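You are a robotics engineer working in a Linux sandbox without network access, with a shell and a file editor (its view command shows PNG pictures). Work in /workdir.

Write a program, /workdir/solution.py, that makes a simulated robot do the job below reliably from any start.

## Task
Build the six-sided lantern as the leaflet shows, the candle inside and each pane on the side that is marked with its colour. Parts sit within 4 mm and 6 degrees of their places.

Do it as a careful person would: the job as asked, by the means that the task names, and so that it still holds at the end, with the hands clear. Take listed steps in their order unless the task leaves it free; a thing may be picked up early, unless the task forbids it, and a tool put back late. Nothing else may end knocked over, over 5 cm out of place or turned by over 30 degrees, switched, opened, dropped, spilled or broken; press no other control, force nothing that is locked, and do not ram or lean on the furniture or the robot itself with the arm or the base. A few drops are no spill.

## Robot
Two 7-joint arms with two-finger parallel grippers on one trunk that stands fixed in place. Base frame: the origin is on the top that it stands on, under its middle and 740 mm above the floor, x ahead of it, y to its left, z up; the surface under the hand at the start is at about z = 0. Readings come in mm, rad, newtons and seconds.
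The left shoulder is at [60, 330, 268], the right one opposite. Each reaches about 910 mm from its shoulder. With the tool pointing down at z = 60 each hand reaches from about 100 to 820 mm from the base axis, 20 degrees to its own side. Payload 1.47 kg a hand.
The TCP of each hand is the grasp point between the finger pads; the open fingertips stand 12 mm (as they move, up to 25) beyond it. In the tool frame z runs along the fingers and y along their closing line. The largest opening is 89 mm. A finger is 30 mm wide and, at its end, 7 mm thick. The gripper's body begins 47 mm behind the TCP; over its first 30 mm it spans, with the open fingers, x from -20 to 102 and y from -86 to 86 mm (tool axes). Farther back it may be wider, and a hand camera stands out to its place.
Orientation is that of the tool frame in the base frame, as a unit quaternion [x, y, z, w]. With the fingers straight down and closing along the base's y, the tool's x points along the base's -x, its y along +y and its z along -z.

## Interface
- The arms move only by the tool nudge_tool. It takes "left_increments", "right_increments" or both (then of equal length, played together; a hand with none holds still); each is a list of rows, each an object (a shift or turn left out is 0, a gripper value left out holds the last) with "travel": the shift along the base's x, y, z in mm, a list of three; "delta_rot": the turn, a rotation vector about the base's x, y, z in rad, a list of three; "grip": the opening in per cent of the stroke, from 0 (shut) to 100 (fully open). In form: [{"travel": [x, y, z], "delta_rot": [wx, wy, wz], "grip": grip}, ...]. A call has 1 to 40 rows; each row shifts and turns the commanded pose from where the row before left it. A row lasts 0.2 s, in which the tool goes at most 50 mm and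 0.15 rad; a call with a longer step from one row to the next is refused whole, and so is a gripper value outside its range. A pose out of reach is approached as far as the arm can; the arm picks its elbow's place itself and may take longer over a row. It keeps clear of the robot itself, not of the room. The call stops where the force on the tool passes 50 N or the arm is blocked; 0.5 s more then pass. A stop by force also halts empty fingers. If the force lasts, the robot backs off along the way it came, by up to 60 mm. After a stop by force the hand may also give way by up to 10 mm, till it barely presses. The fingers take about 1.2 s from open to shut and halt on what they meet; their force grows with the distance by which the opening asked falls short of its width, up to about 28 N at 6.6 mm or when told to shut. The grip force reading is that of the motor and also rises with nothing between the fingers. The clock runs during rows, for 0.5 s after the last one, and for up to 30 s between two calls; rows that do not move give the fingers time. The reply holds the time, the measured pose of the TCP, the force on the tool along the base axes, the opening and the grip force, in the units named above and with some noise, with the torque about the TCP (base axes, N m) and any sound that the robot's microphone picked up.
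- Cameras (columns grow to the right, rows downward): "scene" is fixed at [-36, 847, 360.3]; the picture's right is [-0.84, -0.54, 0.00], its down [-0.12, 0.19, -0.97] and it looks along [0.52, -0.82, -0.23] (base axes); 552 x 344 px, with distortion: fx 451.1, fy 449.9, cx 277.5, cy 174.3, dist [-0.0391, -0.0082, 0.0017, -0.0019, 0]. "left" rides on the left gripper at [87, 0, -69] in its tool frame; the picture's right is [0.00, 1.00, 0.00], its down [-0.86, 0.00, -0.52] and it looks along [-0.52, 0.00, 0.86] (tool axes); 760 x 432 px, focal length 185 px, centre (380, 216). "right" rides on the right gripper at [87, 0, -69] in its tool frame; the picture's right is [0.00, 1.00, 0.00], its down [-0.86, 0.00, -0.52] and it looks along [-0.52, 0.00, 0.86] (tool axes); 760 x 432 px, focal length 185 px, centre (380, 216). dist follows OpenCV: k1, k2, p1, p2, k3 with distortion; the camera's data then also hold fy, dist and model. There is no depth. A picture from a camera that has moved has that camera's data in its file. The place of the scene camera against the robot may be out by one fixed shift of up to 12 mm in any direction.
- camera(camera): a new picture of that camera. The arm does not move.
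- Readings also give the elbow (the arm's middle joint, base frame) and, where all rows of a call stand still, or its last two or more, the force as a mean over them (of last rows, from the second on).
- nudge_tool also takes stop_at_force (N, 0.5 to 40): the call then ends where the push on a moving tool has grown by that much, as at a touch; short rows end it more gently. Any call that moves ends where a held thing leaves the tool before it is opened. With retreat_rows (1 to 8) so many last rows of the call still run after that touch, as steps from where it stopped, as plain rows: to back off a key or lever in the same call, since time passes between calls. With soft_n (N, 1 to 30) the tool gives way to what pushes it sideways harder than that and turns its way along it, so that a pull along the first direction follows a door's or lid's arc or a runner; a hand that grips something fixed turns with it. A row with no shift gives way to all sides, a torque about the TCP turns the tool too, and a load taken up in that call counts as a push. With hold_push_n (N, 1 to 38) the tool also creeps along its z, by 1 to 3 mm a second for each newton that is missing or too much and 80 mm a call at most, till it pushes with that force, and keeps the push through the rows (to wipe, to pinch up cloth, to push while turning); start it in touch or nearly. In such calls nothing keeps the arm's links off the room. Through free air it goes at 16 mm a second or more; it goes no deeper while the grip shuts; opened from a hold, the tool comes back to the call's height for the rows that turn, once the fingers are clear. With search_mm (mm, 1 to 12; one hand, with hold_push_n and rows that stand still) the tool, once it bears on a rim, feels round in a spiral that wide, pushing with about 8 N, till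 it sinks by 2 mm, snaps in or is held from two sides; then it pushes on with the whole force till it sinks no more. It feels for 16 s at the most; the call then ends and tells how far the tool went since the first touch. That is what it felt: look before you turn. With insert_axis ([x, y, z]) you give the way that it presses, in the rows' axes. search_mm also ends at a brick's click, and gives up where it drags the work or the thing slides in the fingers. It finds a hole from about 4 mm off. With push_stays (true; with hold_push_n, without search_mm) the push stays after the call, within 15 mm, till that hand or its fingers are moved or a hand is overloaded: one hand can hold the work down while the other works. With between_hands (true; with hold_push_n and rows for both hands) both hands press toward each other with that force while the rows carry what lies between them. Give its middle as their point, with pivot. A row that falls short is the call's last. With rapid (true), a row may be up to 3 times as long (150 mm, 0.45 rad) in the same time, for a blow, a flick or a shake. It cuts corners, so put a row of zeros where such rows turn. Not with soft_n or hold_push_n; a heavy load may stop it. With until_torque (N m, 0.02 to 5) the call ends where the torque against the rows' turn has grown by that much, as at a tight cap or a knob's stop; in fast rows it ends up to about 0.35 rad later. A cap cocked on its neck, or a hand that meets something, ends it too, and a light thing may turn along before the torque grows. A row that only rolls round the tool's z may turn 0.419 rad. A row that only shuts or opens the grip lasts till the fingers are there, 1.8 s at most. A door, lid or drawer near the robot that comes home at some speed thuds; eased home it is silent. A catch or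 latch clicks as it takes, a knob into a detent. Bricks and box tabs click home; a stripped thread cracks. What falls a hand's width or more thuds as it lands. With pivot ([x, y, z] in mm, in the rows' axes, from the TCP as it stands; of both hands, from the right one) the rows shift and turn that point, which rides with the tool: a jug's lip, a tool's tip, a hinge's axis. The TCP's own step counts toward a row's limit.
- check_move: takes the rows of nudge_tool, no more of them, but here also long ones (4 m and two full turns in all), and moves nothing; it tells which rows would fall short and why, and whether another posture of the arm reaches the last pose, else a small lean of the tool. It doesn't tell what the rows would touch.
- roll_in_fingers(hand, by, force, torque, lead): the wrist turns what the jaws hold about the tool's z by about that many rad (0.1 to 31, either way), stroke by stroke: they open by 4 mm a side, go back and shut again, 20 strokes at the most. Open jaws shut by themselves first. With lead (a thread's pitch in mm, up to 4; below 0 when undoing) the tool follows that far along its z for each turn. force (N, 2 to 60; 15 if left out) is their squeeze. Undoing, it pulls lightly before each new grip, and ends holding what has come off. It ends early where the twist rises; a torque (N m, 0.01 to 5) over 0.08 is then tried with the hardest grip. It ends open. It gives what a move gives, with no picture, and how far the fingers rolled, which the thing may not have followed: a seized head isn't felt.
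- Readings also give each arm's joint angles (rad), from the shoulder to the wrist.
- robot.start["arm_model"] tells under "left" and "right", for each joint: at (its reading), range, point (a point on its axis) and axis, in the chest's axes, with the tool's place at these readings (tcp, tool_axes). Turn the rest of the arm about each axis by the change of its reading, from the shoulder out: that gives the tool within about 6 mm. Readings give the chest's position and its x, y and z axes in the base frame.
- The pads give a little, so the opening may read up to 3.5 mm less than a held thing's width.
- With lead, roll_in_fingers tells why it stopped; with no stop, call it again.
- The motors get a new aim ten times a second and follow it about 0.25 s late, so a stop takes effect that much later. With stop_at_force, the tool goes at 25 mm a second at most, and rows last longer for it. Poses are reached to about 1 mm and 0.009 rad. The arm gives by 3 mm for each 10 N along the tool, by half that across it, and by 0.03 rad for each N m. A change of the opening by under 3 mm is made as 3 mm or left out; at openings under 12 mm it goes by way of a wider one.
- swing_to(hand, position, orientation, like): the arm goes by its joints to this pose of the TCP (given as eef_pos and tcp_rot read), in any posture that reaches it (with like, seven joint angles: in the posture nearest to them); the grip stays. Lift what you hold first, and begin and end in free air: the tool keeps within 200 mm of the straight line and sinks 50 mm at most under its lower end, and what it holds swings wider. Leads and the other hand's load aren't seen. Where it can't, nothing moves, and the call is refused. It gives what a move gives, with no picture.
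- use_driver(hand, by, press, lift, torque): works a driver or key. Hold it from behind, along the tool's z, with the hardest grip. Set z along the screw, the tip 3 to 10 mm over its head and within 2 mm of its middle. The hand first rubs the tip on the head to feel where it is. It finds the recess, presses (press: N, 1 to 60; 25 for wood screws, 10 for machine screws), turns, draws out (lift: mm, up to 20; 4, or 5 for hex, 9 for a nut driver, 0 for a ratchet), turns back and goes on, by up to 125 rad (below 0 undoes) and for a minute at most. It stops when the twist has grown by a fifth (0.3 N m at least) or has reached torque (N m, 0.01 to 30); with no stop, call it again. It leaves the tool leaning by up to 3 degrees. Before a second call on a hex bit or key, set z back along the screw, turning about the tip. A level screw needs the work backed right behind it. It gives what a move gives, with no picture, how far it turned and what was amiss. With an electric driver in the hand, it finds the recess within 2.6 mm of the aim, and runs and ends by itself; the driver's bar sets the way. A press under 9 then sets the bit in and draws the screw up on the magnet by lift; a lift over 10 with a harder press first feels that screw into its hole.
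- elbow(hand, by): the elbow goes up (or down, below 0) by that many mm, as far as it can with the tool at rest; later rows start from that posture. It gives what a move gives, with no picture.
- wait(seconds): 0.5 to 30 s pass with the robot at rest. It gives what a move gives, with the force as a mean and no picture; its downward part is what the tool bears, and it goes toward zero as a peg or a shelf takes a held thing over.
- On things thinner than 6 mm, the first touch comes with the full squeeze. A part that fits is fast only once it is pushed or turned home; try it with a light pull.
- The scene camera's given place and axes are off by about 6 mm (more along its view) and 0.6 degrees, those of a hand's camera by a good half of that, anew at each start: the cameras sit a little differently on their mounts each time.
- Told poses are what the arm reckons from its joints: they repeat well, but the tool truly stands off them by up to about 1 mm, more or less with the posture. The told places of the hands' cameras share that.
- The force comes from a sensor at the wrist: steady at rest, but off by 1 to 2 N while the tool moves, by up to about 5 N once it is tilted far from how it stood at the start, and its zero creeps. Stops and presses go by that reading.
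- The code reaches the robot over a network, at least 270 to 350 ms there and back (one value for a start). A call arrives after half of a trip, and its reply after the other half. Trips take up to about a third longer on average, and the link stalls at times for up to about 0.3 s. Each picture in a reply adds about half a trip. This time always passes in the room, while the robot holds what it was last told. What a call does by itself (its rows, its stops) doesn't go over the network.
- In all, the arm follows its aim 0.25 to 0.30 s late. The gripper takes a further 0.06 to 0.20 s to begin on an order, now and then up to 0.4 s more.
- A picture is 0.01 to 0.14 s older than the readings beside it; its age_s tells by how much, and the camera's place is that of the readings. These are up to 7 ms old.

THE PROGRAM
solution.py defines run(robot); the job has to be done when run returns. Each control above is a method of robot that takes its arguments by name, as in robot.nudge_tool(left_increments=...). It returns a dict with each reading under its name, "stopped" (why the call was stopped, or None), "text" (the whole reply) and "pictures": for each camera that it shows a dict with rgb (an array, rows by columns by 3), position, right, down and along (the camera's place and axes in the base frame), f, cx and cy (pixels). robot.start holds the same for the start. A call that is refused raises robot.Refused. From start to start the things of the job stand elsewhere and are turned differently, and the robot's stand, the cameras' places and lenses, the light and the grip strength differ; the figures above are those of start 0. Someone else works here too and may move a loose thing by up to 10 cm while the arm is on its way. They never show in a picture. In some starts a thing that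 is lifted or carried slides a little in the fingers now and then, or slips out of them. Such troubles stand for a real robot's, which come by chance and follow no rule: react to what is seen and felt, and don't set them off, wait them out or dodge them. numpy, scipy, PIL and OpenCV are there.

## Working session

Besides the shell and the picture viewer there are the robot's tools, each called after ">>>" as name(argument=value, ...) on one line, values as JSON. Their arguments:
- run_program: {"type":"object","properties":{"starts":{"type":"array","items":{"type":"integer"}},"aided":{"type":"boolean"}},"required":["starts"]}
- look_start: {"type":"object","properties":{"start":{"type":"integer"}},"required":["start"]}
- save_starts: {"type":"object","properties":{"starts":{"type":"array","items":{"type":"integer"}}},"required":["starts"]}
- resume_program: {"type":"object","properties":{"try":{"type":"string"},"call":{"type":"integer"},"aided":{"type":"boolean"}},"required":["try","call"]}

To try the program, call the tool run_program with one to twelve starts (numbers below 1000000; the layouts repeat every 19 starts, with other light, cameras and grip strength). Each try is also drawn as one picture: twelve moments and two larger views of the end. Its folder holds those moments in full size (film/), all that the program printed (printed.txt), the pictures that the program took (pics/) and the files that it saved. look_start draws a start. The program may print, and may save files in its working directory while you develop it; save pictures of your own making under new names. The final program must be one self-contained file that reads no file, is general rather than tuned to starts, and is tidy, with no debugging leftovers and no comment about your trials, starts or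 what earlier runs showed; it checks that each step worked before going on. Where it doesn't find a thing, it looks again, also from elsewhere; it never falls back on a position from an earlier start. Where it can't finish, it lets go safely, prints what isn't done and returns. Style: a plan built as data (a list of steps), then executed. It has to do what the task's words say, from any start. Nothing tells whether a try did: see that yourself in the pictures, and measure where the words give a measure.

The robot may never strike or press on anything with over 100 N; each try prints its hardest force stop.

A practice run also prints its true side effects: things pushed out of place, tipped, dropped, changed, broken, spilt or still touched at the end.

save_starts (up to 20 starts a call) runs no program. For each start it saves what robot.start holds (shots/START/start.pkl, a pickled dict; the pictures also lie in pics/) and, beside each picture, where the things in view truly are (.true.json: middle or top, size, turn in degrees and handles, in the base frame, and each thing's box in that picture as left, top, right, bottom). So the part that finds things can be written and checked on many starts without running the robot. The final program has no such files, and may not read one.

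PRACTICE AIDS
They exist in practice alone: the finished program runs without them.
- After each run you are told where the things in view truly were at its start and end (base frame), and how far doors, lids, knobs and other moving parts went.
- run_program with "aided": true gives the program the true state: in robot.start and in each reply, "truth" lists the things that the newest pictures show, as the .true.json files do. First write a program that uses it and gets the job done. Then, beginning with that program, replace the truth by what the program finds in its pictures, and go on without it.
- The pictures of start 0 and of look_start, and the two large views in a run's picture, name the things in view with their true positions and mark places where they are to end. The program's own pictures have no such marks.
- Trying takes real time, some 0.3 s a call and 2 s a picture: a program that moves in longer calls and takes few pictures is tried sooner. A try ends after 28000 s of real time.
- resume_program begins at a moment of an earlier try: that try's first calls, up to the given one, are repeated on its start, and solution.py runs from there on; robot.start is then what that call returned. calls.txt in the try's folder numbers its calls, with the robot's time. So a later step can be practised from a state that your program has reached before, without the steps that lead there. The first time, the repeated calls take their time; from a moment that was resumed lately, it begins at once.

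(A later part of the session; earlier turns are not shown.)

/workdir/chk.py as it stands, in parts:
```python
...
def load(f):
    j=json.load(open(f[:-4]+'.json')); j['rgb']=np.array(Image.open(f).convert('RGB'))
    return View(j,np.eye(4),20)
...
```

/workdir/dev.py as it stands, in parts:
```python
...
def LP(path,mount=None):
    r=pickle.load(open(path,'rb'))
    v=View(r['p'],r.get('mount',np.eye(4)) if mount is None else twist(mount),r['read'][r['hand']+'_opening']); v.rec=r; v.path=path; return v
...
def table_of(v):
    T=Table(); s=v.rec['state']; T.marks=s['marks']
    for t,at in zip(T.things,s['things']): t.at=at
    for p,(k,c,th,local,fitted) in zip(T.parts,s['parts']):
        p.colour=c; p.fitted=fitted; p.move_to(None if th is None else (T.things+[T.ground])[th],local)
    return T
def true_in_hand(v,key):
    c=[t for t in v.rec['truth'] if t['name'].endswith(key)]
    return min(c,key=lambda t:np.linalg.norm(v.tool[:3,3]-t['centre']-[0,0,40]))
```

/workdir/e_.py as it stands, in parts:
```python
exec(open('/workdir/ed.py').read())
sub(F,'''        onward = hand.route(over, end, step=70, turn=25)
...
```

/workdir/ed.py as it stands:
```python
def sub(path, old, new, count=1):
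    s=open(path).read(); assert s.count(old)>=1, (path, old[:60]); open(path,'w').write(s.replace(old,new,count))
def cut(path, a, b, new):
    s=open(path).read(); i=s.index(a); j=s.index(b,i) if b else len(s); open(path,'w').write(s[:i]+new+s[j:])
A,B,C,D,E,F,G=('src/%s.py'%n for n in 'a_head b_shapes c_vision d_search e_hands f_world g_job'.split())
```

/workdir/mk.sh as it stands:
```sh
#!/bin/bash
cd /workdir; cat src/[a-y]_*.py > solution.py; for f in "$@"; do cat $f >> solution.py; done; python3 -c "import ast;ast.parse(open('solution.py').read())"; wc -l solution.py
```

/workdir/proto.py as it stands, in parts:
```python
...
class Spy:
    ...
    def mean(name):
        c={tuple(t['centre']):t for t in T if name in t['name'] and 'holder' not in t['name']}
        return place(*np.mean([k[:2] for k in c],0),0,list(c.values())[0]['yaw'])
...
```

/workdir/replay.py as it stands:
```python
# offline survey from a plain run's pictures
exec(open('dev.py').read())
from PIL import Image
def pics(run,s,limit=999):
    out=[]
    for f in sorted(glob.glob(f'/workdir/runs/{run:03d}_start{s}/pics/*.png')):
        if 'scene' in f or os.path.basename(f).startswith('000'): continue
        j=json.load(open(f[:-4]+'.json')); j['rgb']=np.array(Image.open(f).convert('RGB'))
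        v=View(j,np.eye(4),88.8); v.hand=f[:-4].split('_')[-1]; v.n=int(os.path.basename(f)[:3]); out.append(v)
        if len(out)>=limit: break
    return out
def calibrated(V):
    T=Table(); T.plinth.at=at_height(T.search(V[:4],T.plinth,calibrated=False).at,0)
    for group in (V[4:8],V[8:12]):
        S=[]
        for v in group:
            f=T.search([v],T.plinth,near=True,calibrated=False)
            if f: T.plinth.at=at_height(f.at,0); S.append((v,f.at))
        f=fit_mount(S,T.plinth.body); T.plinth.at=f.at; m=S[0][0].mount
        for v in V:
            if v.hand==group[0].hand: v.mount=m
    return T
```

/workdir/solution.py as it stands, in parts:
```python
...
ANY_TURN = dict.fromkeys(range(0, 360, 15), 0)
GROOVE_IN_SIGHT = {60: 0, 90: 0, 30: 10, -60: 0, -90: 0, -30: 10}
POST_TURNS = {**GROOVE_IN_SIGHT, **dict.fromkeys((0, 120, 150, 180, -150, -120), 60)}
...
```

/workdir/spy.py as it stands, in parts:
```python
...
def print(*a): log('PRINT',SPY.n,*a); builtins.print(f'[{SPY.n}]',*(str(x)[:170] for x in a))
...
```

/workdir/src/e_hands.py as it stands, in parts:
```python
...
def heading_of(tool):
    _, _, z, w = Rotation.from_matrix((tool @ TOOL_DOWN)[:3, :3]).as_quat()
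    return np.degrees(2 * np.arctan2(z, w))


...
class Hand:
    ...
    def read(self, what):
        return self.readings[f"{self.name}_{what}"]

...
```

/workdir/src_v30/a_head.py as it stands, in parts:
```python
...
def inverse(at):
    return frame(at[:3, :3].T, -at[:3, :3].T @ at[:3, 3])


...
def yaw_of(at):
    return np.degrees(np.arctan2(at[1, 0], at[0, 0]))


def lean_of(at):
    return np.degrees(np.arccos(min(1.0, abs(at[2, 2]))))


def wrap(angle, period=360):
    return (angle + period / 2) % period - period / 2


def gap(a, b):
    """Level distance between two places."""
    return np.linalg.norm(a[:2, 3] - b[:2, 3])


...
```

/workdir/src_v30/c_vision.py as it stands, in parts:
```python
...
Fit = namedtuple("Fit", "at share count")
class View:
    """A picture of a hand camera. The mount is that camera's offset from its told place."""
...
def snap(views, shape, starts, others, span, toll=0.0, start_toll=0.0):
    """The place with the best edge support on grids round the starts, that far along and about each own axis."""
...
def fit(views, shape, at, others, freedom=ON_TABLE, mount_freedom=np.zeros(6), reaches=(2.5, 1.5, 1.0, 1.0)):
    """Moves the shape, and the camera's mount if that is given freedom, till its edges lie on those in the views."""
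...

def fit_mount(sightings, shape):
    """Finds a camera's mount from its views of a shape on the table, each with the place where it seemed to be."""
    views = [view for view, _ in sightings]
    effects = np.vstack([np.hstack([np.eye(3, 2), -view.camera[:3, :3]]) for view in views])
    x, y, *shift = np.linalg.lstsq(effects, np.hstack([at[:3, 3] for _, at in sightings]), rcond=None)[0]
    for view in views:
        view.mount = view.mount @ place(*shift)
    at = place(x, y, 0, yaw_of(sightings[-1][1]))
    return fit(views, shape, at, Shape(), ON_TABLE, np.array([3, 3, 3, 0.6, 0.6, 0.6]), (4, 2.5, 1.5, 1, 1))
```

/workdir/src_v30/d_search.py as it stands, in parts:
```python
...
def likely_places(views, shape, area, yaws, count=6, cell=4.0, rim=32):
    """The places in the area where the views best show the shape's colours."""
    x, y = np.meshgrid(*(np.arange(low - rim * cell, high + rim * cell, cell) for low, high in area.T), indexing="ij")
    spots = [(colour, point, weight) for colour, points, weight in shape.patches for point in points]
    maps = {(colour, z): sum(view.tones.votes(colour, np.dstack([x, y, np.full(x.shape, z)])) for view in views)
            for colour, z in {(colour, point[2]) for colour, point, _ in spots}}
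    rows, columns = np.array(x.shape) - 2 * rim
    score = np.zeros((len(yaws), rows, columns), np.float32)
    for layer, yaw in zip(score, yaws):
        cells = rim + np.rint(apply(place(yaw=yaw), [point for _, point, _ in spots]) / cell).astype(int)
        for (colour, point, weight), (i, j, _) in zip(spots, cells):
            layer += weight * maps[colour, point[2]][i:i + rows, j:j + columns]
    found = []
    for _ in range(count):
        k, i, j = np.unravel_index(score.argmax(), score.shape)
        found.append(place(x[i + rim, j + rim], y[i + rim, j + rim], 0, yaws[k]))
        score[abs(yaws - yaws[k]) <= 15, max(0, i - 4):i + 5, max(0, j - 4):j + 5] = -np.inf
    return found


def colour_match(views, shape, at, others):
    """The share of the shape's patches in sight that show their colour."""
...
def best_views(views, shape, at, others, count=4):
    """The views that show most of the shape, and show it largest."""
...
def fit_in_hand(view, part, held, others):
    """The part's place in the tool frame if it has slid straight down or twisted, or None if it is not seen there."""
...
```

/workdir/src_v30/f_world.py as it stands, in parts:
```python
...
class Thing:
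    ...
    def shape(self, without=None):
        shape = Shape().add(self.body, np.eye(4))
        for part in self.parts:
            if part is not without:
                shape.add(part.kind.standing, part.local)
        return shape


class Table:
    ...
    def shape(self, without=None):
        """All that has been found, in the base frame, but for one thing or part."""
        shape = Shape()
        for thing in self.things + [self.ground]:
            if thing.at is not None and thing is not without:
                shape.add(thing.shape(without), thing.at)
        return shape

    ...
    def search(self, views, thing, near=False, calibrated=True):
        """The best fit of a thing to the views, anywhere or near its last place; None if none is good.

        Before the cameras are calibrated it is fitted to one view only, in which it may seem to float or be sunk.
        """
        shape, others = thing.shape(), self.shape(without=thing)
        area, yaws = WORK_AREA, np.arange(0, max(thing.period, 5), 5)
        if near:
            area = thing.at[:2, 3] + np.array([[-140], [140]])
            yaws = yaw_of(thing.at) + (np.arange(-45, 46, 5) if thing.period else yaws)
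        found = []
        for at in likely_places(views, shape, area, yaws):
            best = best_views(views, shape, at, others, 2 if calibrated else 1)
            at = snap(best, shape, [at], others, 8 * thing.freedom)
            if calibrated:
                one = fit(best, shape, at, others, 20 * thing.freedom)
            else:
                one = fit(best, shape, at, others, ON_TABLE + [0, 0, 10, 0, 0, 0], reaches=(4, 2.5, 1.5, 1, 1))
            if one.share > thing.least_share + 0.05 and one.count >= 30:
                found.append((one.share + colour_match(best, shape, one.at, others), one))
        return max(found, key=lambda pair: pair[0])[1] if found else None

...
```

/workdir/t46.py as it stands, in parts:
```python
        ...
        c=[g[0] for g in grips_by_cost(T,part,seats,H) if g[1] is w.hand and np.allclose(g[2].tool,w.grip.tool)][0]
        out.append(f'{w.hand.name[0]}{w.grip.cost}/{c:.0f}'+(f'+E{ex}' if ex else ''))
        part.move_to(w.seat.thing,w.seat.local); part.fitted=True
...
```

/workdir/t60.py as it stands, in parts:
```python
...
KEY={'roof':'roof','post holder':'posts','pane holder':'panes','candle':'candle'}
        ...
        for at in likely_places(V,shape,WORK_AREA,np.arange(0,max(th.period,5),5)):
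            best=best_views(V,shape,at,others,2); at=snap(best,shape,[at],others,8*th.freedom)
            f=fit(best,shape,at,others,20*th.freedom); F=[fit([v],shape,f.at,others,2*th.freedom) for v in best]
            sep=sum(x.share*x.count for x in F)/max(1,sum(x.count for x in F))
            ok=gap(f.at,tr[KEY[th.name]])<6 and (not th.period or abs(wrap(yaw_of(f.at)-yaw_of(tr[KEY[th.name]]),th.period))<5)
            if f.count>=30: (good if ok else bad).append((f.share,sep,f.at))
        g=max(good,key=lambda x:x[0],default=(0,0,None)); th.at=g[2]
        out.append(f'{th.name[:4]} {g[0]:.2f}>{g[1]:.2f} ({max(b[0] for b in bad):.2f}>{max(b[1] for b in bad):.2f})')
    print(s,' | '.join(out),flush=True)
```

```bash
cd /workdir; cat > /tmp/e4.py <<'EOF'
exec(open('/workdir/ed.py').read())
cut(F,'''        found = []
        for at in likely_places(views, shape, area, yaws):''','''        return max(found, key=lambda pair: pair[0])[1] if found else None''','''        freedom, found = thing.freedom + [0, 0, 0.5 * (not calibrated), 0, 0, 0], []
        for at in likely_places(views, shape, area, yaws):
            best = best_views(views, shape, at, others, 2 if calibrated else 1)
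            one = fit_in_turn(best, shape, snap(best[:1], shape, [at], others, 8 * thing.freedom), others, freedom)
            if one.share > thing.least_share + 0.05 and one.count >= 30:
                found.append((one.share + colour_match(best, shape, one.at, others), one))
''')
sub(C,'''def fit_mount(''','''def fit_in_turn(views, shape, at, others, freedom):
    """Fits a shape to the first view, and checks that in the others, which may show it a few mm away."""
    fits = [fit(views[:1], shape, at, others, 20 * freedom, reaches=(4, 2.5, 1.5, 1, 1))]
    for view in views[1:]:
        fits.append(fit([view], shape, snap([view], shape, [fits[0].at], others, 5 * freedom), others, 4 * freedom))
    count = sum(found.count for found in fits)
    return Fit(fits[0].at, sum(found.share * found.count for found in fits) / max(1, count), count)


def fit_mount(''')
EOF
python3 /tmp/e4.py; python3 - <<'EOF'
s=open('/workdir/t60.py').read()
s=s.replace("""at=snap(best,shape,[at],others,8*th.freedom)
            f=fit(best,shape,at,others,20*th.freedom); F=[fit([v],shape,f.at,others,2*th.freedom) for v in best]
            sep=sum(x.share*x.count for x in F)/max(1,sum(x.count for x in F))
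""","""at=snap(best[:1],shape,[at],others,8*th.freedom)
            f=fit_in_turn(best,shape,at,others,th.freedom); sep=f.share+colour_match(best,shape,f.at,others)
""").replace("{g[0]:.2f}>{g[1]:.2f} ({max(b[0] for b in bad):.2f}>{max(b[1] for b in bad):.2f})","{g[0]:.2f}/{g[1]:.2f} e{gap(g[2],tr[KEY[th.name]]) if g[0] else -1:.1f} ({max(b[0] for b in bad):.2f}/{max(b[1] for b in bad):.2f})").replace("print(s,' | '.join(out)","print(s,' | '.join(out[2:])")
open('/workdir/t61.py','w').write(s)
EOF
(OMP_NUM_THREADS=1 python3 t61.py 37:{57..66} > /tmp/o1 2>&1 & OMP_NUM_THREADS=1 python3 t61.py 38:{67..75} 38:84 > /tmp/o2 2>&1 & wait); cat /tmp/o1 /tmp/o2
```

```text
57 roof 0.99/1.93 e1.6 (0.72/1.56) | post 0.93/1.59 e1.4 (0.43/0.95) | pane 0.86/1.53 e0.9 (0.45/0.91) | cand 0.88/1.47 e3.9 (0.20/0.74)
58 roof 0.95/1.86 e0.8 (0.68/1.41) | post 0.91/1.61 e4.0 (0.61/1.24) | pane 0.95/1.57 e1.7 (0.58/1.21) | cand 0.95/1.85 e0.2 (0.37/0.96)
59 roof 1.00/1.90 e0.5 (0.50/1.18) | post 0.88/1.51 e2.3 (0.69/1.27) | pane 0.86/1.45 e1.2 (0.58/1.13) | cand 0.92/1.84 e1.7 (0.21/0.66)
60 roof 0.96/1.90 e0.9 (0.46/1.15) | post 0.87/1.54 e0.5 (0.47/0.95) | pane 0.90/1.51 e1.9 (0.66/1.18) | cand 0.87/1.74 e2.3 (0.21/0.85)
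61 roof 0.89/1.47 e0.6 (0.64/1.20) | post 0.90/1.57 e1.6 (0.37/0.98) | pane 0.91/1.45 e0.8 (0.57/1.12) | cand 0.94/1.73 e2.1 (0.17/0.69)
62 roof 0.97/1.82 e0.8 (0.58/1.13) | post 0.90/1.52 e0.7 (0.63/1.09) | pane 0.96/1.64 e0.8 (0.72/1.33) | cand 0.94/1.58 e2.8 (0.30/0.79)
63 roof 0.99/1.92 e0.9 (0.49/1.17) | post 0.94/1.64 e1.1 (0.55/1.12) | pane 0.96/1.54 e1.2 (0.70/1.25) | cand 0.95/1.74 e3.6 (0.26/0.92)
64 roof 1.00/1.97 e1.5 (0.42/1.06) | post 0.93/1.58 e2.1 (0.54/0.94) | pane 0.91/1.58 e0.6 (0.64/1.22) | cand 0.95/1.62 e1.4 (0.20/0.69)
65 roof 0.98/1.79 e2.3 (0.65/1.30) | post 0.94/1.57 e2.8 (0.51/1.08) | pane 0.92/1.44 e2.4 (0.57/1.12) | cand 0.96/1.59 e3.7 (0.38/0.86)
66 roof 0.99/1.82 e0.9 (0.66/1.45) | post 0.89/1.54 e0.2 (0.44/0.96) | pane 0.95/1.54 e1.7 (0.70/1.26) | cand 0.89/1.57 e2.2 (0.32/1.02)
67 roof 0.99/1.93 e1.4 (0.75/1.60) | post 0.96/1.55 e3.2 (0.56/1.08) | pane 0.94/1.55 e1.2 (0.61/1.05) | cand 0.94/1.54 e2.7 (0.43/1.13)
68 roof 0.99/1.93 e1.2 (0.74/1.48) | post 0.96/1.60 e0.5 (0.49/1.12) | pane 0.88/1.46 e0.6 (0.59/1.15) | cand 0.97/1.85 e1.9 (0.67/1.50)
69 roof 0.99/1.90 e2.0 (0.77/1.52) | post 0.93/1.60 e2.0 (0.44/1.08) | pane 0.94/1.56 e2.9 (0.64/1.15) | cand 0.98/1.68 e2.0 (0.25/0.91)
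70 roof 0.98/1.91 e0.3 (0.37/0.97) | post 0.92/1.52 e3.8 (0.54/1.03) | pane 0.88/1.47 e1.0 (0.64/1.20) | cand 0.93/1.46 e3.3 (0.36/1.03)
71 roof 1.00/1.97 e0.5 (0.48/1.20) | post 0.92/1.61 e2.1 (0.41/0.96) | pane 0.93/1.53 e1.2 (0.61/1.18) | cand 0.96/1.84 e1.1 (0.21/0.64)
72 roof 0.95/1.90 e2.7 (0.46/1.16) | post 0.89/1.55 e0.5 (0.46/1.09) | pane 0.96/1.62 e1.4 (0.66/1.26) | cand 0.98/1.86 e2.2 (0.23/0.77)
73 roof 0.95/1.91 e1.0 (0.42/1.05) | post 0.93/1.58 e1.6 (0.50/1.00) | pane 0.88/1.49 e1.9 (0.68/1.26) | cand 0.93/1.80 e1.9 (0.27/0.74)
74 roof 1.00/1.96 e2.0 (0.55/1.29) | post 0.95/1.47 e2.0 (0.52/1.00) | pane 0.85/1.45 e3.0 (0.62/1.19) | cand 0.98/1.39 e1.8 (0.19/0.69)
75 roof 0.99/1.93 e1.4 (0.48/1.14) | post 0.90/1.52 e0.2 (0.53/1.08) | pane 0.88/1.53 e1.3 (0.63/1.16) | cand 0.96/1.81 e3.5 (0.69/1.52)
84 roof 0.98/1.86 e0.4 (0.48/1.22) | post 0.95/1.55 e1.4 (0.45/0.98) | pane 0.95/1.47 e2.0 (0.67/1.20) | cand 0.88/1.49 e2.4 (0.34/1.03)
```

```bash
cd /workdir; ./mk.sh; for d in runs/02[6-9]_start* runs/03[0-6]_start*; do n=$(grep -c "JAM post" $d/printed.txt); [ "$n" -gt 0 ] && echo -n "${d#runs/}:$n "; done; echo; ls -d runs/02[6-9]_start* runs/03[0-6]_start* | wc -l; for d in runs/03[0-4]_start*; do grep -q "JAM post" $d/printed.txt && { echo == $d; grep -B7 -A1 "JAM post" $d/log.txt | grep "POST\|JAM\|in hand\|TWO" | cut -c1-130 | head -12; }; done | head -70
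```

```text
1964 solution.py
028_start10:3 
42
```

```bash
cd /workdir; ./mk.sh spy.py
```

```text
2045 solution.py
```

>>> run_program(starts=[65,70], aided=true)

```text
start 65: the program ran to its end; ended at 1051 s after 527 calls; force stops 0; side effects: none; picture: runs/039_start65/film.png
truly, at the start (base frame, mm): lantern plinth middle [350.0, 128.0, 11.0], turned 157.0 degrees; lantern post middle [218.0, 467.0, 70.0], turned -105.0 degrees; lantern post middle [204.0, 414.0, 70.0], turned -105.0 degrees; lantern post middle [190.0, 361.0, 70.0], turned -105.0 degrees; lantern post middle [276.0, 452.0, 70.0], turned -105.0 degrees; lantern post middle [262.0, 399.0, 70.0], turned -105.0 degrees; lantern post middle [248.0, 345.0, 70.0], turned -105.0 degrees; orange pane middle [255.0, -46.0, 62.0], turned -92.0 degrees; green pane middle [310.0, -48.0, 62.0], turned -92.0 degrees; blue pane middle [252.0, -130.0, 62.0], turned -92.0 degrees; orange pane middle [362.0, -134.0, 62.0], turned -92.0 degrees; green pane middle [361.0, -49.0, 62.0], turned -92.0 degrees; blue pane middle [307.0, -132.0, 62.0], turned -92.0 degrees; flameless votive middle [178.0, 163.0, 34.0], turned -93.0 degrees; lantern roof middle [428.0, 441.0, 51.0], turned -54.0 degrees; leaflet middle [579.0, 100.0, 133.0], turned -90.0 degrees
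truly, at the end (base frame, mm): lantern plinth middle [350.0, 128.0, 11.0], turned 157.0 degrees; lantern post middle [357.0, 69.0, 70.0], turned -84.0 degrees; lantern post middle [343.0, 188.0, 70.0], turned 96.0 degrees; lantern post middle [302.0, 92.0, 70.0], turned -143.0 degrees; lantern post middle [405.0, 104.0, 70.0], turned -23.0 degrees; lantern post middle [398.0, 164.0, 70.0], turned 37.0 degrees; lantern post middle [295.0, 152.0, 70.0], turned 157.0 degrees; orange pane middle [298.0, 123.0, 76.0], turned -83.0 degrees; green pane middle [330.0, 81.0, 76.0], turned 157.0 degrees; blue pane middle [381.0, 86.0, 76.0], turned -143.0 degrees; green pane middle [371.0, 176.0, 76.0], turned 157.0 degrees; blue pane middle [319.0, 170.0, 76.0], turned 36.0 degrees; lantern roof middle [351.0, 128.0, 173.0], turned -83.0 degrees; leaflet middle [579.0, 100.0, 133.0], turned -90.0 degrees; post holder middle [233.0, 406.0, 11.0], turned -105.0 degrees; pane holder middle [305.0, -90.0, 12.0], turned -92.0 degrees
[82] JAM post 11.0
[92] JAM post 11.4
[100] TWO SIDES post s0.42 [-0.1 -3.2  0.8 -2.8  0.3  0. ] [421.  55. 266.] err [-0.2 -1.3  0.5] lean 1.3/1 yaw -90/-95
[112] JAM post 11.5
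[229] TWO SIDES post s0.40 [-5.6 -3.  -4.3 -1.2  1.7  0. ] [423.  54. 260.] err [-0.3 -1.  -0.2] lean 1.9/2 yaw 150/151
[300] TWO SIDES pane s0.46 [-1.3  0.5 -2.5 -0.1  0.  -1.1] [419. -54. 272.] err [-1.  -1.1  0.3] lean 0.2/0 yaw -1/180
[441] TWO SIDES pane s0.46 [ -0.9   0.5 -17.4  -0.1   0.2  -1. ] [418. -54. 257.] err [-0.9 -1.2  0.6] lean 0.5/0 yaw -1/-180
[450] TWO SIDES pane s0.48 [ 0.2  0.  -0.3  0.  -0.   0. ] [419. -54. 257.] err [-0.3 -1.4  0.7] lean 0.4/0 yaw -1/-180
[527] The lantern is built.
time 1051.0 cpu 24

start 70: the program ran to its end; ended at 1041 s after 556 calls; force stops 0; side effects: none; picture: runs/039_start70/film.png
truly, at the start (base frame, mm): lantern plinth middle [367.0, 56.0, 11.0], turned 112.0 degrees; lantern post middle [108.0, 210.0, 70.0], turned -77.0 degrees; lantern post middle [121.0, 157.0, 70.0], turned -77.0 degrees; lantern post middle [133.0, 103.0, 70.0], turned -77.0 degrees; lantern post middle [166.0, 224.0, 70.0], turned -77.0 degrees; lantern post middle [179.0, 171.0, 70.0], turned -77.0 degrees; lantern post middle [192.0, 117.0, 70.0], turned -77.0 degrees; orange pane middle [317.0, -120.0, 62.0], turned -100.0 degrees; green pane middle [371.0, -130.0, 62.0], turned -100.0 degrees; blue pane middle [302.0, -203.0, 62.0], turned -100.0 degrees; orange pane middle [410.0, -223.0, 62.0], turned -100.0 degrees; green pane middle [422.0, -139.0, 62.0], turned -100.0 degrees; blue pane middle [356.0, -213.0, 62.0], turned -100.0 degrees; flameless votive middle [215.0, -73.0, 34.0], turned 22.0 degrees; lantern roof middle [448.0, 380.0, 51.0], turned -110.0 degrees; leaflet middle [589.0, -16.0, 133.0], turned -87.0 degrees
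truly, at the end (base frame, mm): lantern plinth middle [367.0, 57.0, 11.0], turned 112.0 degrees; lantern post middle [389.0, 1.0, 70.0], turned -68.0 degrees; lantern post middle [426.0, 48.0, 70.0], turned -8.0 degrees; lantern post middle [330.0, 10.0, 70.0], turned -129.0 degrees; lantern post middle [307.0, 65.0, 70.0], turned 172.0 degrees; lantern post middle [344.0, 113.0, 70.0], turned 112.0 degrees; orange pane middle [408.0, 24.0, 76.0], turned -129.0 degrees; orange pane middle [326.0, 88.0, 76.0], turned -128.0 degrees; green pane middle [319.0, 38.0, 76.0], turned -68.0 degrees; blue pane middle [359.0, 5.0, 76.0], turned 171.0 degrees; lantern roof middle [367.0, 56.0, 173.0], turned 171.0 degrees; pane holder middle [361.0, -171.0, 12.0], turned -101.0 degrees; leaflet middle [589.0, -16.0, 133.0], turned -87.0 degrees
[80] REPOSTURE left travel<offer<put<fetch
[133] REPOSTURE left travel<offer<put<fetch
[192] stopped follow<glide<rise<take<fetch stopped in row 6 (left hand): the held thing left the tool; the comman [133.8, 102.1, 216.5]
[192] post: the left arm did not get there (stopped in row 6 (left hand): the held thing left the tool; the commanded pose is now the measured one)
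[209] FOUND ('table', '[168.  47.   9.] err [-0.8 -0.8 -0. ] lean 90.0/90 yaw -52/-52') 
[212] WAY pass left cost 372 lean 0
[232] TWO SIDES post s0.46 [ 0.3  0.6 -1.2  0.6 -0.1  0. ] [420. -57. 255.] err [0.1 0.4 0.7] lean 0.5/0 yaw -32/-90
[234] WAY seat right cost 0 lean 1
[238] WAY seat right cost 60 lean 0
[495] stopped follow<travel<offer<put<fetch stopped in row 5 (left hand): the held thing left the tool; the comman [457.1, 288.0, 280.4]
[495] SOUND ['heard: thud']
[495] roof: the left arm did not get there (stopped in row 5 (left hand): the held thing left the tool; the commanded pose is now the measured one)
[502] FOUND ('roof', '[449. 314.  51.] err [ 0.4  0.3 -0. ] lean 0.0/0 yaw 58/-122') 
[518] stopped follow<glide<rise<take<fetch stopped in row 13 (left hand): the held thing left the tool; the comma [449.7, 314.1, 279.3]
[518] SOUND ['heard: thud']
[518] roof: the left arm did not get there (stopped in row 13 (left hand): the held thing left the tool; the commanded pose is now the measured one)
[525] FOUND ('roof', '[445. 295.  51.] err [-0.6 -0.3  0. ] lean 0.0/0 yaw 39/-141') 
[554] The lantern is built.
time 1040.5 cpu 41
```

```bash
cd /workdir; grep -n "POST" runs/039_start65/log.txt | head -3; awk '/POST/{c++} c==1' runs/039_start65/log.txt | cut -c1-170 | head -50
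```

```text
27:[61 127s] POST left turn -90 lean 20 r 132 wrist -28 -9 cost 60
58:[128 256s] POST left turn 30 lean 20 r 166 wrist 75 -26 cost 70
69:[158 313s] POST left turn -30 lean 10 r 188 wrist 41 -16 cost 35
[61 127s] POST left turn -90 lean 20 r 132 wrist -28 -9 cost 60
[63 130s]   track post holder 232.9 405.3 0.0 y75.1 l0.0 s0.91 n636
[65 132s]   track post holder 233.2 405.1 0.0 y75.2 l0.0 s0.87 n583
[68 139s]   close True opening 18.0 miss [-0.1  0.2  0.3 -0.1 -0.1 -0.3] force [-0.2, 0.0, -0.1]
[72 148s]   in hand [-0.4 -0.9  0.9 -0.6  0.4  0.4] s0.95
[72 148s]   track plinth 349.5 127.7 0.0 y36.7 l0.0 s0.95 n470
[76 154s]   in hand [-0.  -0.1  0.6 -0.1  0.2 -0.4] s0.79
[76 154s]   track plinth 349.6 127.4 0.0 y36.6 l0.0 s0.92 n411
PRINT 82 JAM post 11.0
[82 166s]   short 11.0 miss [ -1.9   0.4 -11.    0.4   0.1  -0. ]
[85 170s]   in hand [ 0.4 -3.6  0.7 -2.  -0.1 -0.9] s0.84
[85 170s]   track plinth 349.1 127.5 0.0 y36.7 l0.0 s0.94 n470
[89 177s]   in hand [ 0.3 -2.8  0.6 -1.6 -0.  -0.9] s0.88
[89 177s]   track plinth 349.4 127.6 0.0 y36.7 l0.0 s0.91 n412
PRINT 92 JAM post 11.4
[92 184s]   short 11.4 miss [ -2.4   0.4 -11.2   0.2   0.1   0.1]
PRINT 100 TWO SIDES post s0.42 [-0.1 -3.2  0.8 -2.8  0.3  0. ] [421.  55. 266.] err [-0.2 -1.3  0.5] lean 1.3/1 yaw -90/-95
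[100 204s]   in hand [ 0.5 -1.7  0.3 -0.9 -0.3 -1.9] s0.90
[102 208s]   in hand [ 0.5 -1.8  0.3 -0.9 -0.4 -2.1] s0.90
[102 208s]   track plinth 349.3 127.4 0.0 y36.7 l0.0 s0.97 n470
[106 214s]   in hand [ 0.4 -0.4  0.1 -0.1 -0.2 -1.8] s0.92
[106 214s]   track plinth 349.8 127.8 0.0 y36.6 l0.0 s0.94 n418
PRINT 112 JAM post 11.5
[112 226s]   short 11.5 miss [ -1.8  -0.  -11.5   0.2   0.2   0.2]
[115 231s]   in hand [ 0.5 -1.5  0.4 -0.9 -0.3 -2.1] s0.91
[115 231s]   track plinth 349.6 127.6 0.0 y36.7 l0.0 s0.96 n471
[119 237s]   in hand [ 0.4 -0.2  0.2 -0.1 -0.3 -2.1] s0.92
[119 237s]   track plinth 349.6 127.6 0.0 y36.6 l0.0 s0.92 n420
[121 244s]   short 0.2 miss [ 1.1  0.3 -0.6 -0.1 -0.1 -0.2]
[125 251s]   track plinth 349.2 127.4 0.0 y36.8 l0.0 s0.90 n523
[125 251s]   locate post [ 0.1  0.1  0.9 -0.1 -0.2 -0.8] s0.89 n216
```

```bash
cd /workdir; cat > t62.py <<'EOF'
# twist of a held post: estimate against truth, over spy runs
exec(open('dev.py').read())
rows=[]
for d in sys.argv[1:]:
    for f in sorted(glob.glob(d+'/p*.pkl')):
        r=pickle.load(open(f,'rb')); s=r.get('state')
        if not s or s.get('part') is None or not r['truth'] or not r['tag'].startswith('watch<offer'): continue
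        if s['parts'][s['part']][0]!='post' or s['as_taken'] is None: continue
        v=LP(f)
        if v.tool[2,3]>200: continue
        t=true_in_hand(v,'post'); T=table_of(v); part=T.parts[s['part']]
        if np.hypot(*(v.tool[:2,3]-t['centre'][:2]))>30: continue
        e=fit_in_hand(v,part,s['as_taken'],T.shape())
        w=lambda at:wrap(yaw_of(v.tool@at)-t['yaw'],180)
        rows.append((d.split('/')[-1],os.path.basename(f)[1:4],wrap(15*round(heading_of(inverse(s['as_taken']))/15)),round(lean_of(s['as_taken'])),w(s['as_taken']),w(s['held']),np.nan if e is None else w(e)))
pickle.dump(rows,open(os.environ.get('OUT','/tmp/tw.pkl'),'wb'))
R=np.array([r[2:] for r in rows],float)
for turn in sorted(set(R[:,0])):
    m=R[R[:,0]==turn]; print('turn',turn,'n',len(m),'known rms %.1f max %.1f | fitted rms %.1f max %.1f'%(np.sqrt((m[:,2]**2).mean()),abs(m[:,2]).max(),np.sqrt(np.nanmean(m[:,4]**2)),np.nanmax(abs(m[:,4]))))
for r in rows:
    if abs(r[6])>2.5 or abs(r[4])>3.5: print(r[:4],np.round(r[4:],1))
EOF
OMP_NUM_THREADS=1 python3 t62.py runs/039_start* runs/03[0-4]_start* 2>&1 | tail -50
```

```text
turn -180.0 n 3 known rms 0.4 max 0.5 | fitted rms 0.4 max 0.5
turn -150.0 n 5 known rms 0.9 max 1.8 | fitted rms 0.9 max 1.8
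turn -120.0 n 2 known rms 2.1 max 2.9 | fitted rms 2.1 max 2.9
turn -90.0 n 29 known rms 3.2 max 9.2 | fitted rms 1.5 max 3.8
turn -60.0 n 6 known rms 1.0 max 2.3 | fitted rms 0.7 max 1.2
turn -30.0 n 12 known rms 0.4 max 0.9 | fitted rms 0.8 max 1.6
turn 30.0 n 4 known rms 0.9 max 1.7 | fitted rms 0.8 max 1.4
turn 90.0 n 2 known rms 0.4 max 0.4 | fitted rms 0.4 max 0.5
('039_start65', '076', -90.0, 20) [4.2 4.6 3.8]
('039_start65', '089', -90.0, 20) [4.4 3.5 3.5]
('039_start65', '106', -90.0, 17) [4.7 4.6 2.9]
('039_start65', '119', -90.0, 17) [5.  4.8 2.9]
('039_start70', '169', -90.0, 10) [-6.1 -2.6 -2.5]
('034_start33', '077', -90.0, 0) [-7.   0.6  0.6]
('034_start34', '138', -90.0, 0) [-9.2  1.1 -1.4]
('034_start35', '211', -90.0, 0) [-6.3 -2.  -1.3]
('034_start38', '201', -120.0, 0) [-2.9 -2.9 -2.9]
```

```bash
cd /workdir; ls -d runs/0[12]*_start* | sed 's/_start.*//' | uniq -c | tr '\n' ' '; cat > t63.py <<'EOF'
# twist of a held post against the grip, from the truth alone
exec(open('dev.py').read())
rows=[]
for d in sys.argv[1:]:
    last=None
    for f in sorted(glob.glob(d+'/p*.pkl')):
        r=pickle.load(open(f,'rb')); s=r.get('state')
        if not s or s.get('part') is None or not r.get('truth') or s.get('as_taken') is None: continue
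        if s['parts'][s['part']][0]!='post' or s['part']==last or 'offer' not in r['tag']: continue
        v=View(r['p'],np.eye(4),18); last=s['part']
        c=[t for t in r['truth'] if t['name'].endswith('post')]
        if not c: continue
        t=min(c,key=lambda t:np.linalg.norm(v.tool[:3,3]-t['centre']-[0,0,40]))
        if np.hypot(*(v.tool[:2,3]-t['centre'][:2]))>30: continue
        rows.append((wrap(15*round(heading_of(inverse(s['as_taken']))/15)),wrap(yaw_of(v.tool@s['as_taken'])-t['yaw'],180)))
R=np.array(rows)
for turn in sorted(set(R[:,0])):
    m=R[R[:,0]==turn,1]; print('turn',turn,'n',len(m),'rms %.1f max %.1f  over 3: %d'%(np.sqrt((m**2).mean()),abs(m).max(),(abs(m)>3).sum()))
EOF
python3 t63.py runs/01[4-9]_start* runs/02*_start* runs/03[0-69]_start* 2>&1 | tail
```

```text
      6 runs/014      12 runs/015       1 runs/016       1 runs/017       2 runs/018       1 runs/019       2 runs/020       1 runs/021      12 runs/022       8 runs/023       3 runs/024       8 runs/025       1 runs/026       1 runs/027       8 runs/028       1 runs/029 turn -180.0 n 7 rms 0.7 max 1.3  over 3: 0
turn -150.0 n 15 rms 0.5 max 1.1  over 3: 0
turn -120.0 n 5 rms 1.3 max 2.3  over 3: 0
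turn -90.0 n 136 rms 2.1 max 9.0  over 3: 12
turn -60.0 n 36 rms 0.8 max 2.6  over 3: 0
turn -30.0 n 73 rms 0.7 max 3.0  over 3: 0
turn 30.0 n 24 rms 0.6 max 2.0  over 3: 0
turn 60.0 n 10 rms 1.1 max 2.2  over 3: 0
turn 90.0 n 19 rms 1.0 max 3.3  over 3: 1
turn 150.0 n 2 rms 1.7 max 2.2  over 3: 0
```

```bash
cd /workdir; python3 - <<'EOF'
exec(open('/workdir/ed.py').read())
sub(F,'GROOVE_IN_SIGHT = {60: 0, 90: 0, 30: 10, -60: 0, -90: 0, -30: 10}','GROOVE_IN_SIGHT = {30: 0, 60: 0, 90: 40, -30: 0, -60: 0, -90: 40}       # at a right angle the jaws may twist a post')
EOF
./mk.sh; awk 'length>120{print FILENAME": "FNR": "length}' src/*.py; python3 /tmp/unused.py; sed -i "s/{w.hand.name\[0\]}{w.grip.cost}\/{c:.0f}'/{w.hand.name[0]}{w.grip.cost}\/{c:.0f}'+(f't{heading_of(w.grip.tool):.0f}' if step.kind=='post' else '')+f''/" t46.py; (OMP_NUM_THREADS=1 python3 t46.py 0 1 2 3 4 5 6 7 8 9 > /tmp/o1 2>&1 & OMP_NUM_THREADS=1 python3 t46.py 10 11 12 13 14 15 16 17 18 > /tmp/o2 2>&1 & wait); cat /tmp/o1 /tmp/o2 | cut -d' ' -f1-8; grep -c NONE /tmp/o1 /tmp/o2; rm -rf src_v31; cp -r src src_v31; cp solution.py sol_v31.py
```

```text
1964 solution.py
once: ['run']
likely_places {'layer'}
attrs never read set()
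False
0 l0/276 l25/262t30 l25/150t30 l40/206t-30 l0/129t30 l40/179t-90 l60/192t210
1 l0/238 l65/194t-90 l65/217t-90 l25/109t-60 l0/102t-30 l0/119t30 l40/155t-90
2 l0/256 l65/191t-90 l65/216t-90 l0/72t-60 l0/100t-30 l25/153t30 l40/153t-90
3 r0/283 l100/311t-90 l0/155t-30 l85/214t180 l0/155t-30 l40/184t90 l60/190t150
4 l0/264 l40/158t-30 l40/162t-30 l40/143t-90 l0/142t-30 l0/161t30 l0/164t-30
5 l60/397 l65/199t-90 l25/111t-60 l25/154t-60 l25/126t-30 l0/132t30 l0/140t30
6 l110/1197 l40/190t-30 l40/193t-30 l0/149t-30 l40/195t-90 l0/161t-30 l60/210t210
7 l0/289 l40/178t-30 l40/194t-30 l40/187t-90 l0/132t-30 l0/174t-30 l60/205t210
8 l25/332 l100/248t-90 l60/181t30 l25/114t-30 l40/147t-90 l0/119t30 l0/152t30
9 r0/288 l60/184t-60 l60/205t-60 l0/111t-30 l25/190t-60 l0/135t-30 l60/192t210
10 r0/277 l100/257t-90 l60/182t-60 l65/187t-90 l0/128t-30 l0/147t30 l60/177t210
11 l0/259 l0/170t-30 l60/175t180 l0/120t-30 l40/157t-90 l0/116t-30 l0/150t-30
12 l0/263 l60/188t-60 l0/180t-30 l0/123t-30 l40/157t-90 l60/174t210 l60/189t150
13 r0/281 l210/689t-90 l120/236t210 l85/202t180+E60 l60/201t-60 l120/265t180 l25/158t-60
14 r0/259 l0/156t-30 l40/122t-90 l40/157t-90 l0/103t-30 l0/135t30 l0/155t30
15 l0/256 l0/159t-30 l0/146t-30 l40/138t-90 l25/167t30 l0/139t30 l40/170t-90
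16 l0/416 l0/156t-30 l40/118t-90 l40/150t-90 l0/112t-30 l0/138t30 l0/158t30
17 l0/266 l85/211t0 l40/129t-90 l40/160t-90 l0/115t-30 l0/152t30 l0/163t30
18 l0/256 l60/176t-60 l60/195t-60 l25/142t-30 l40/163t-90 l0/142t-30 l60/178t210
/tmp/o1:0
/tmp/o2:0
```

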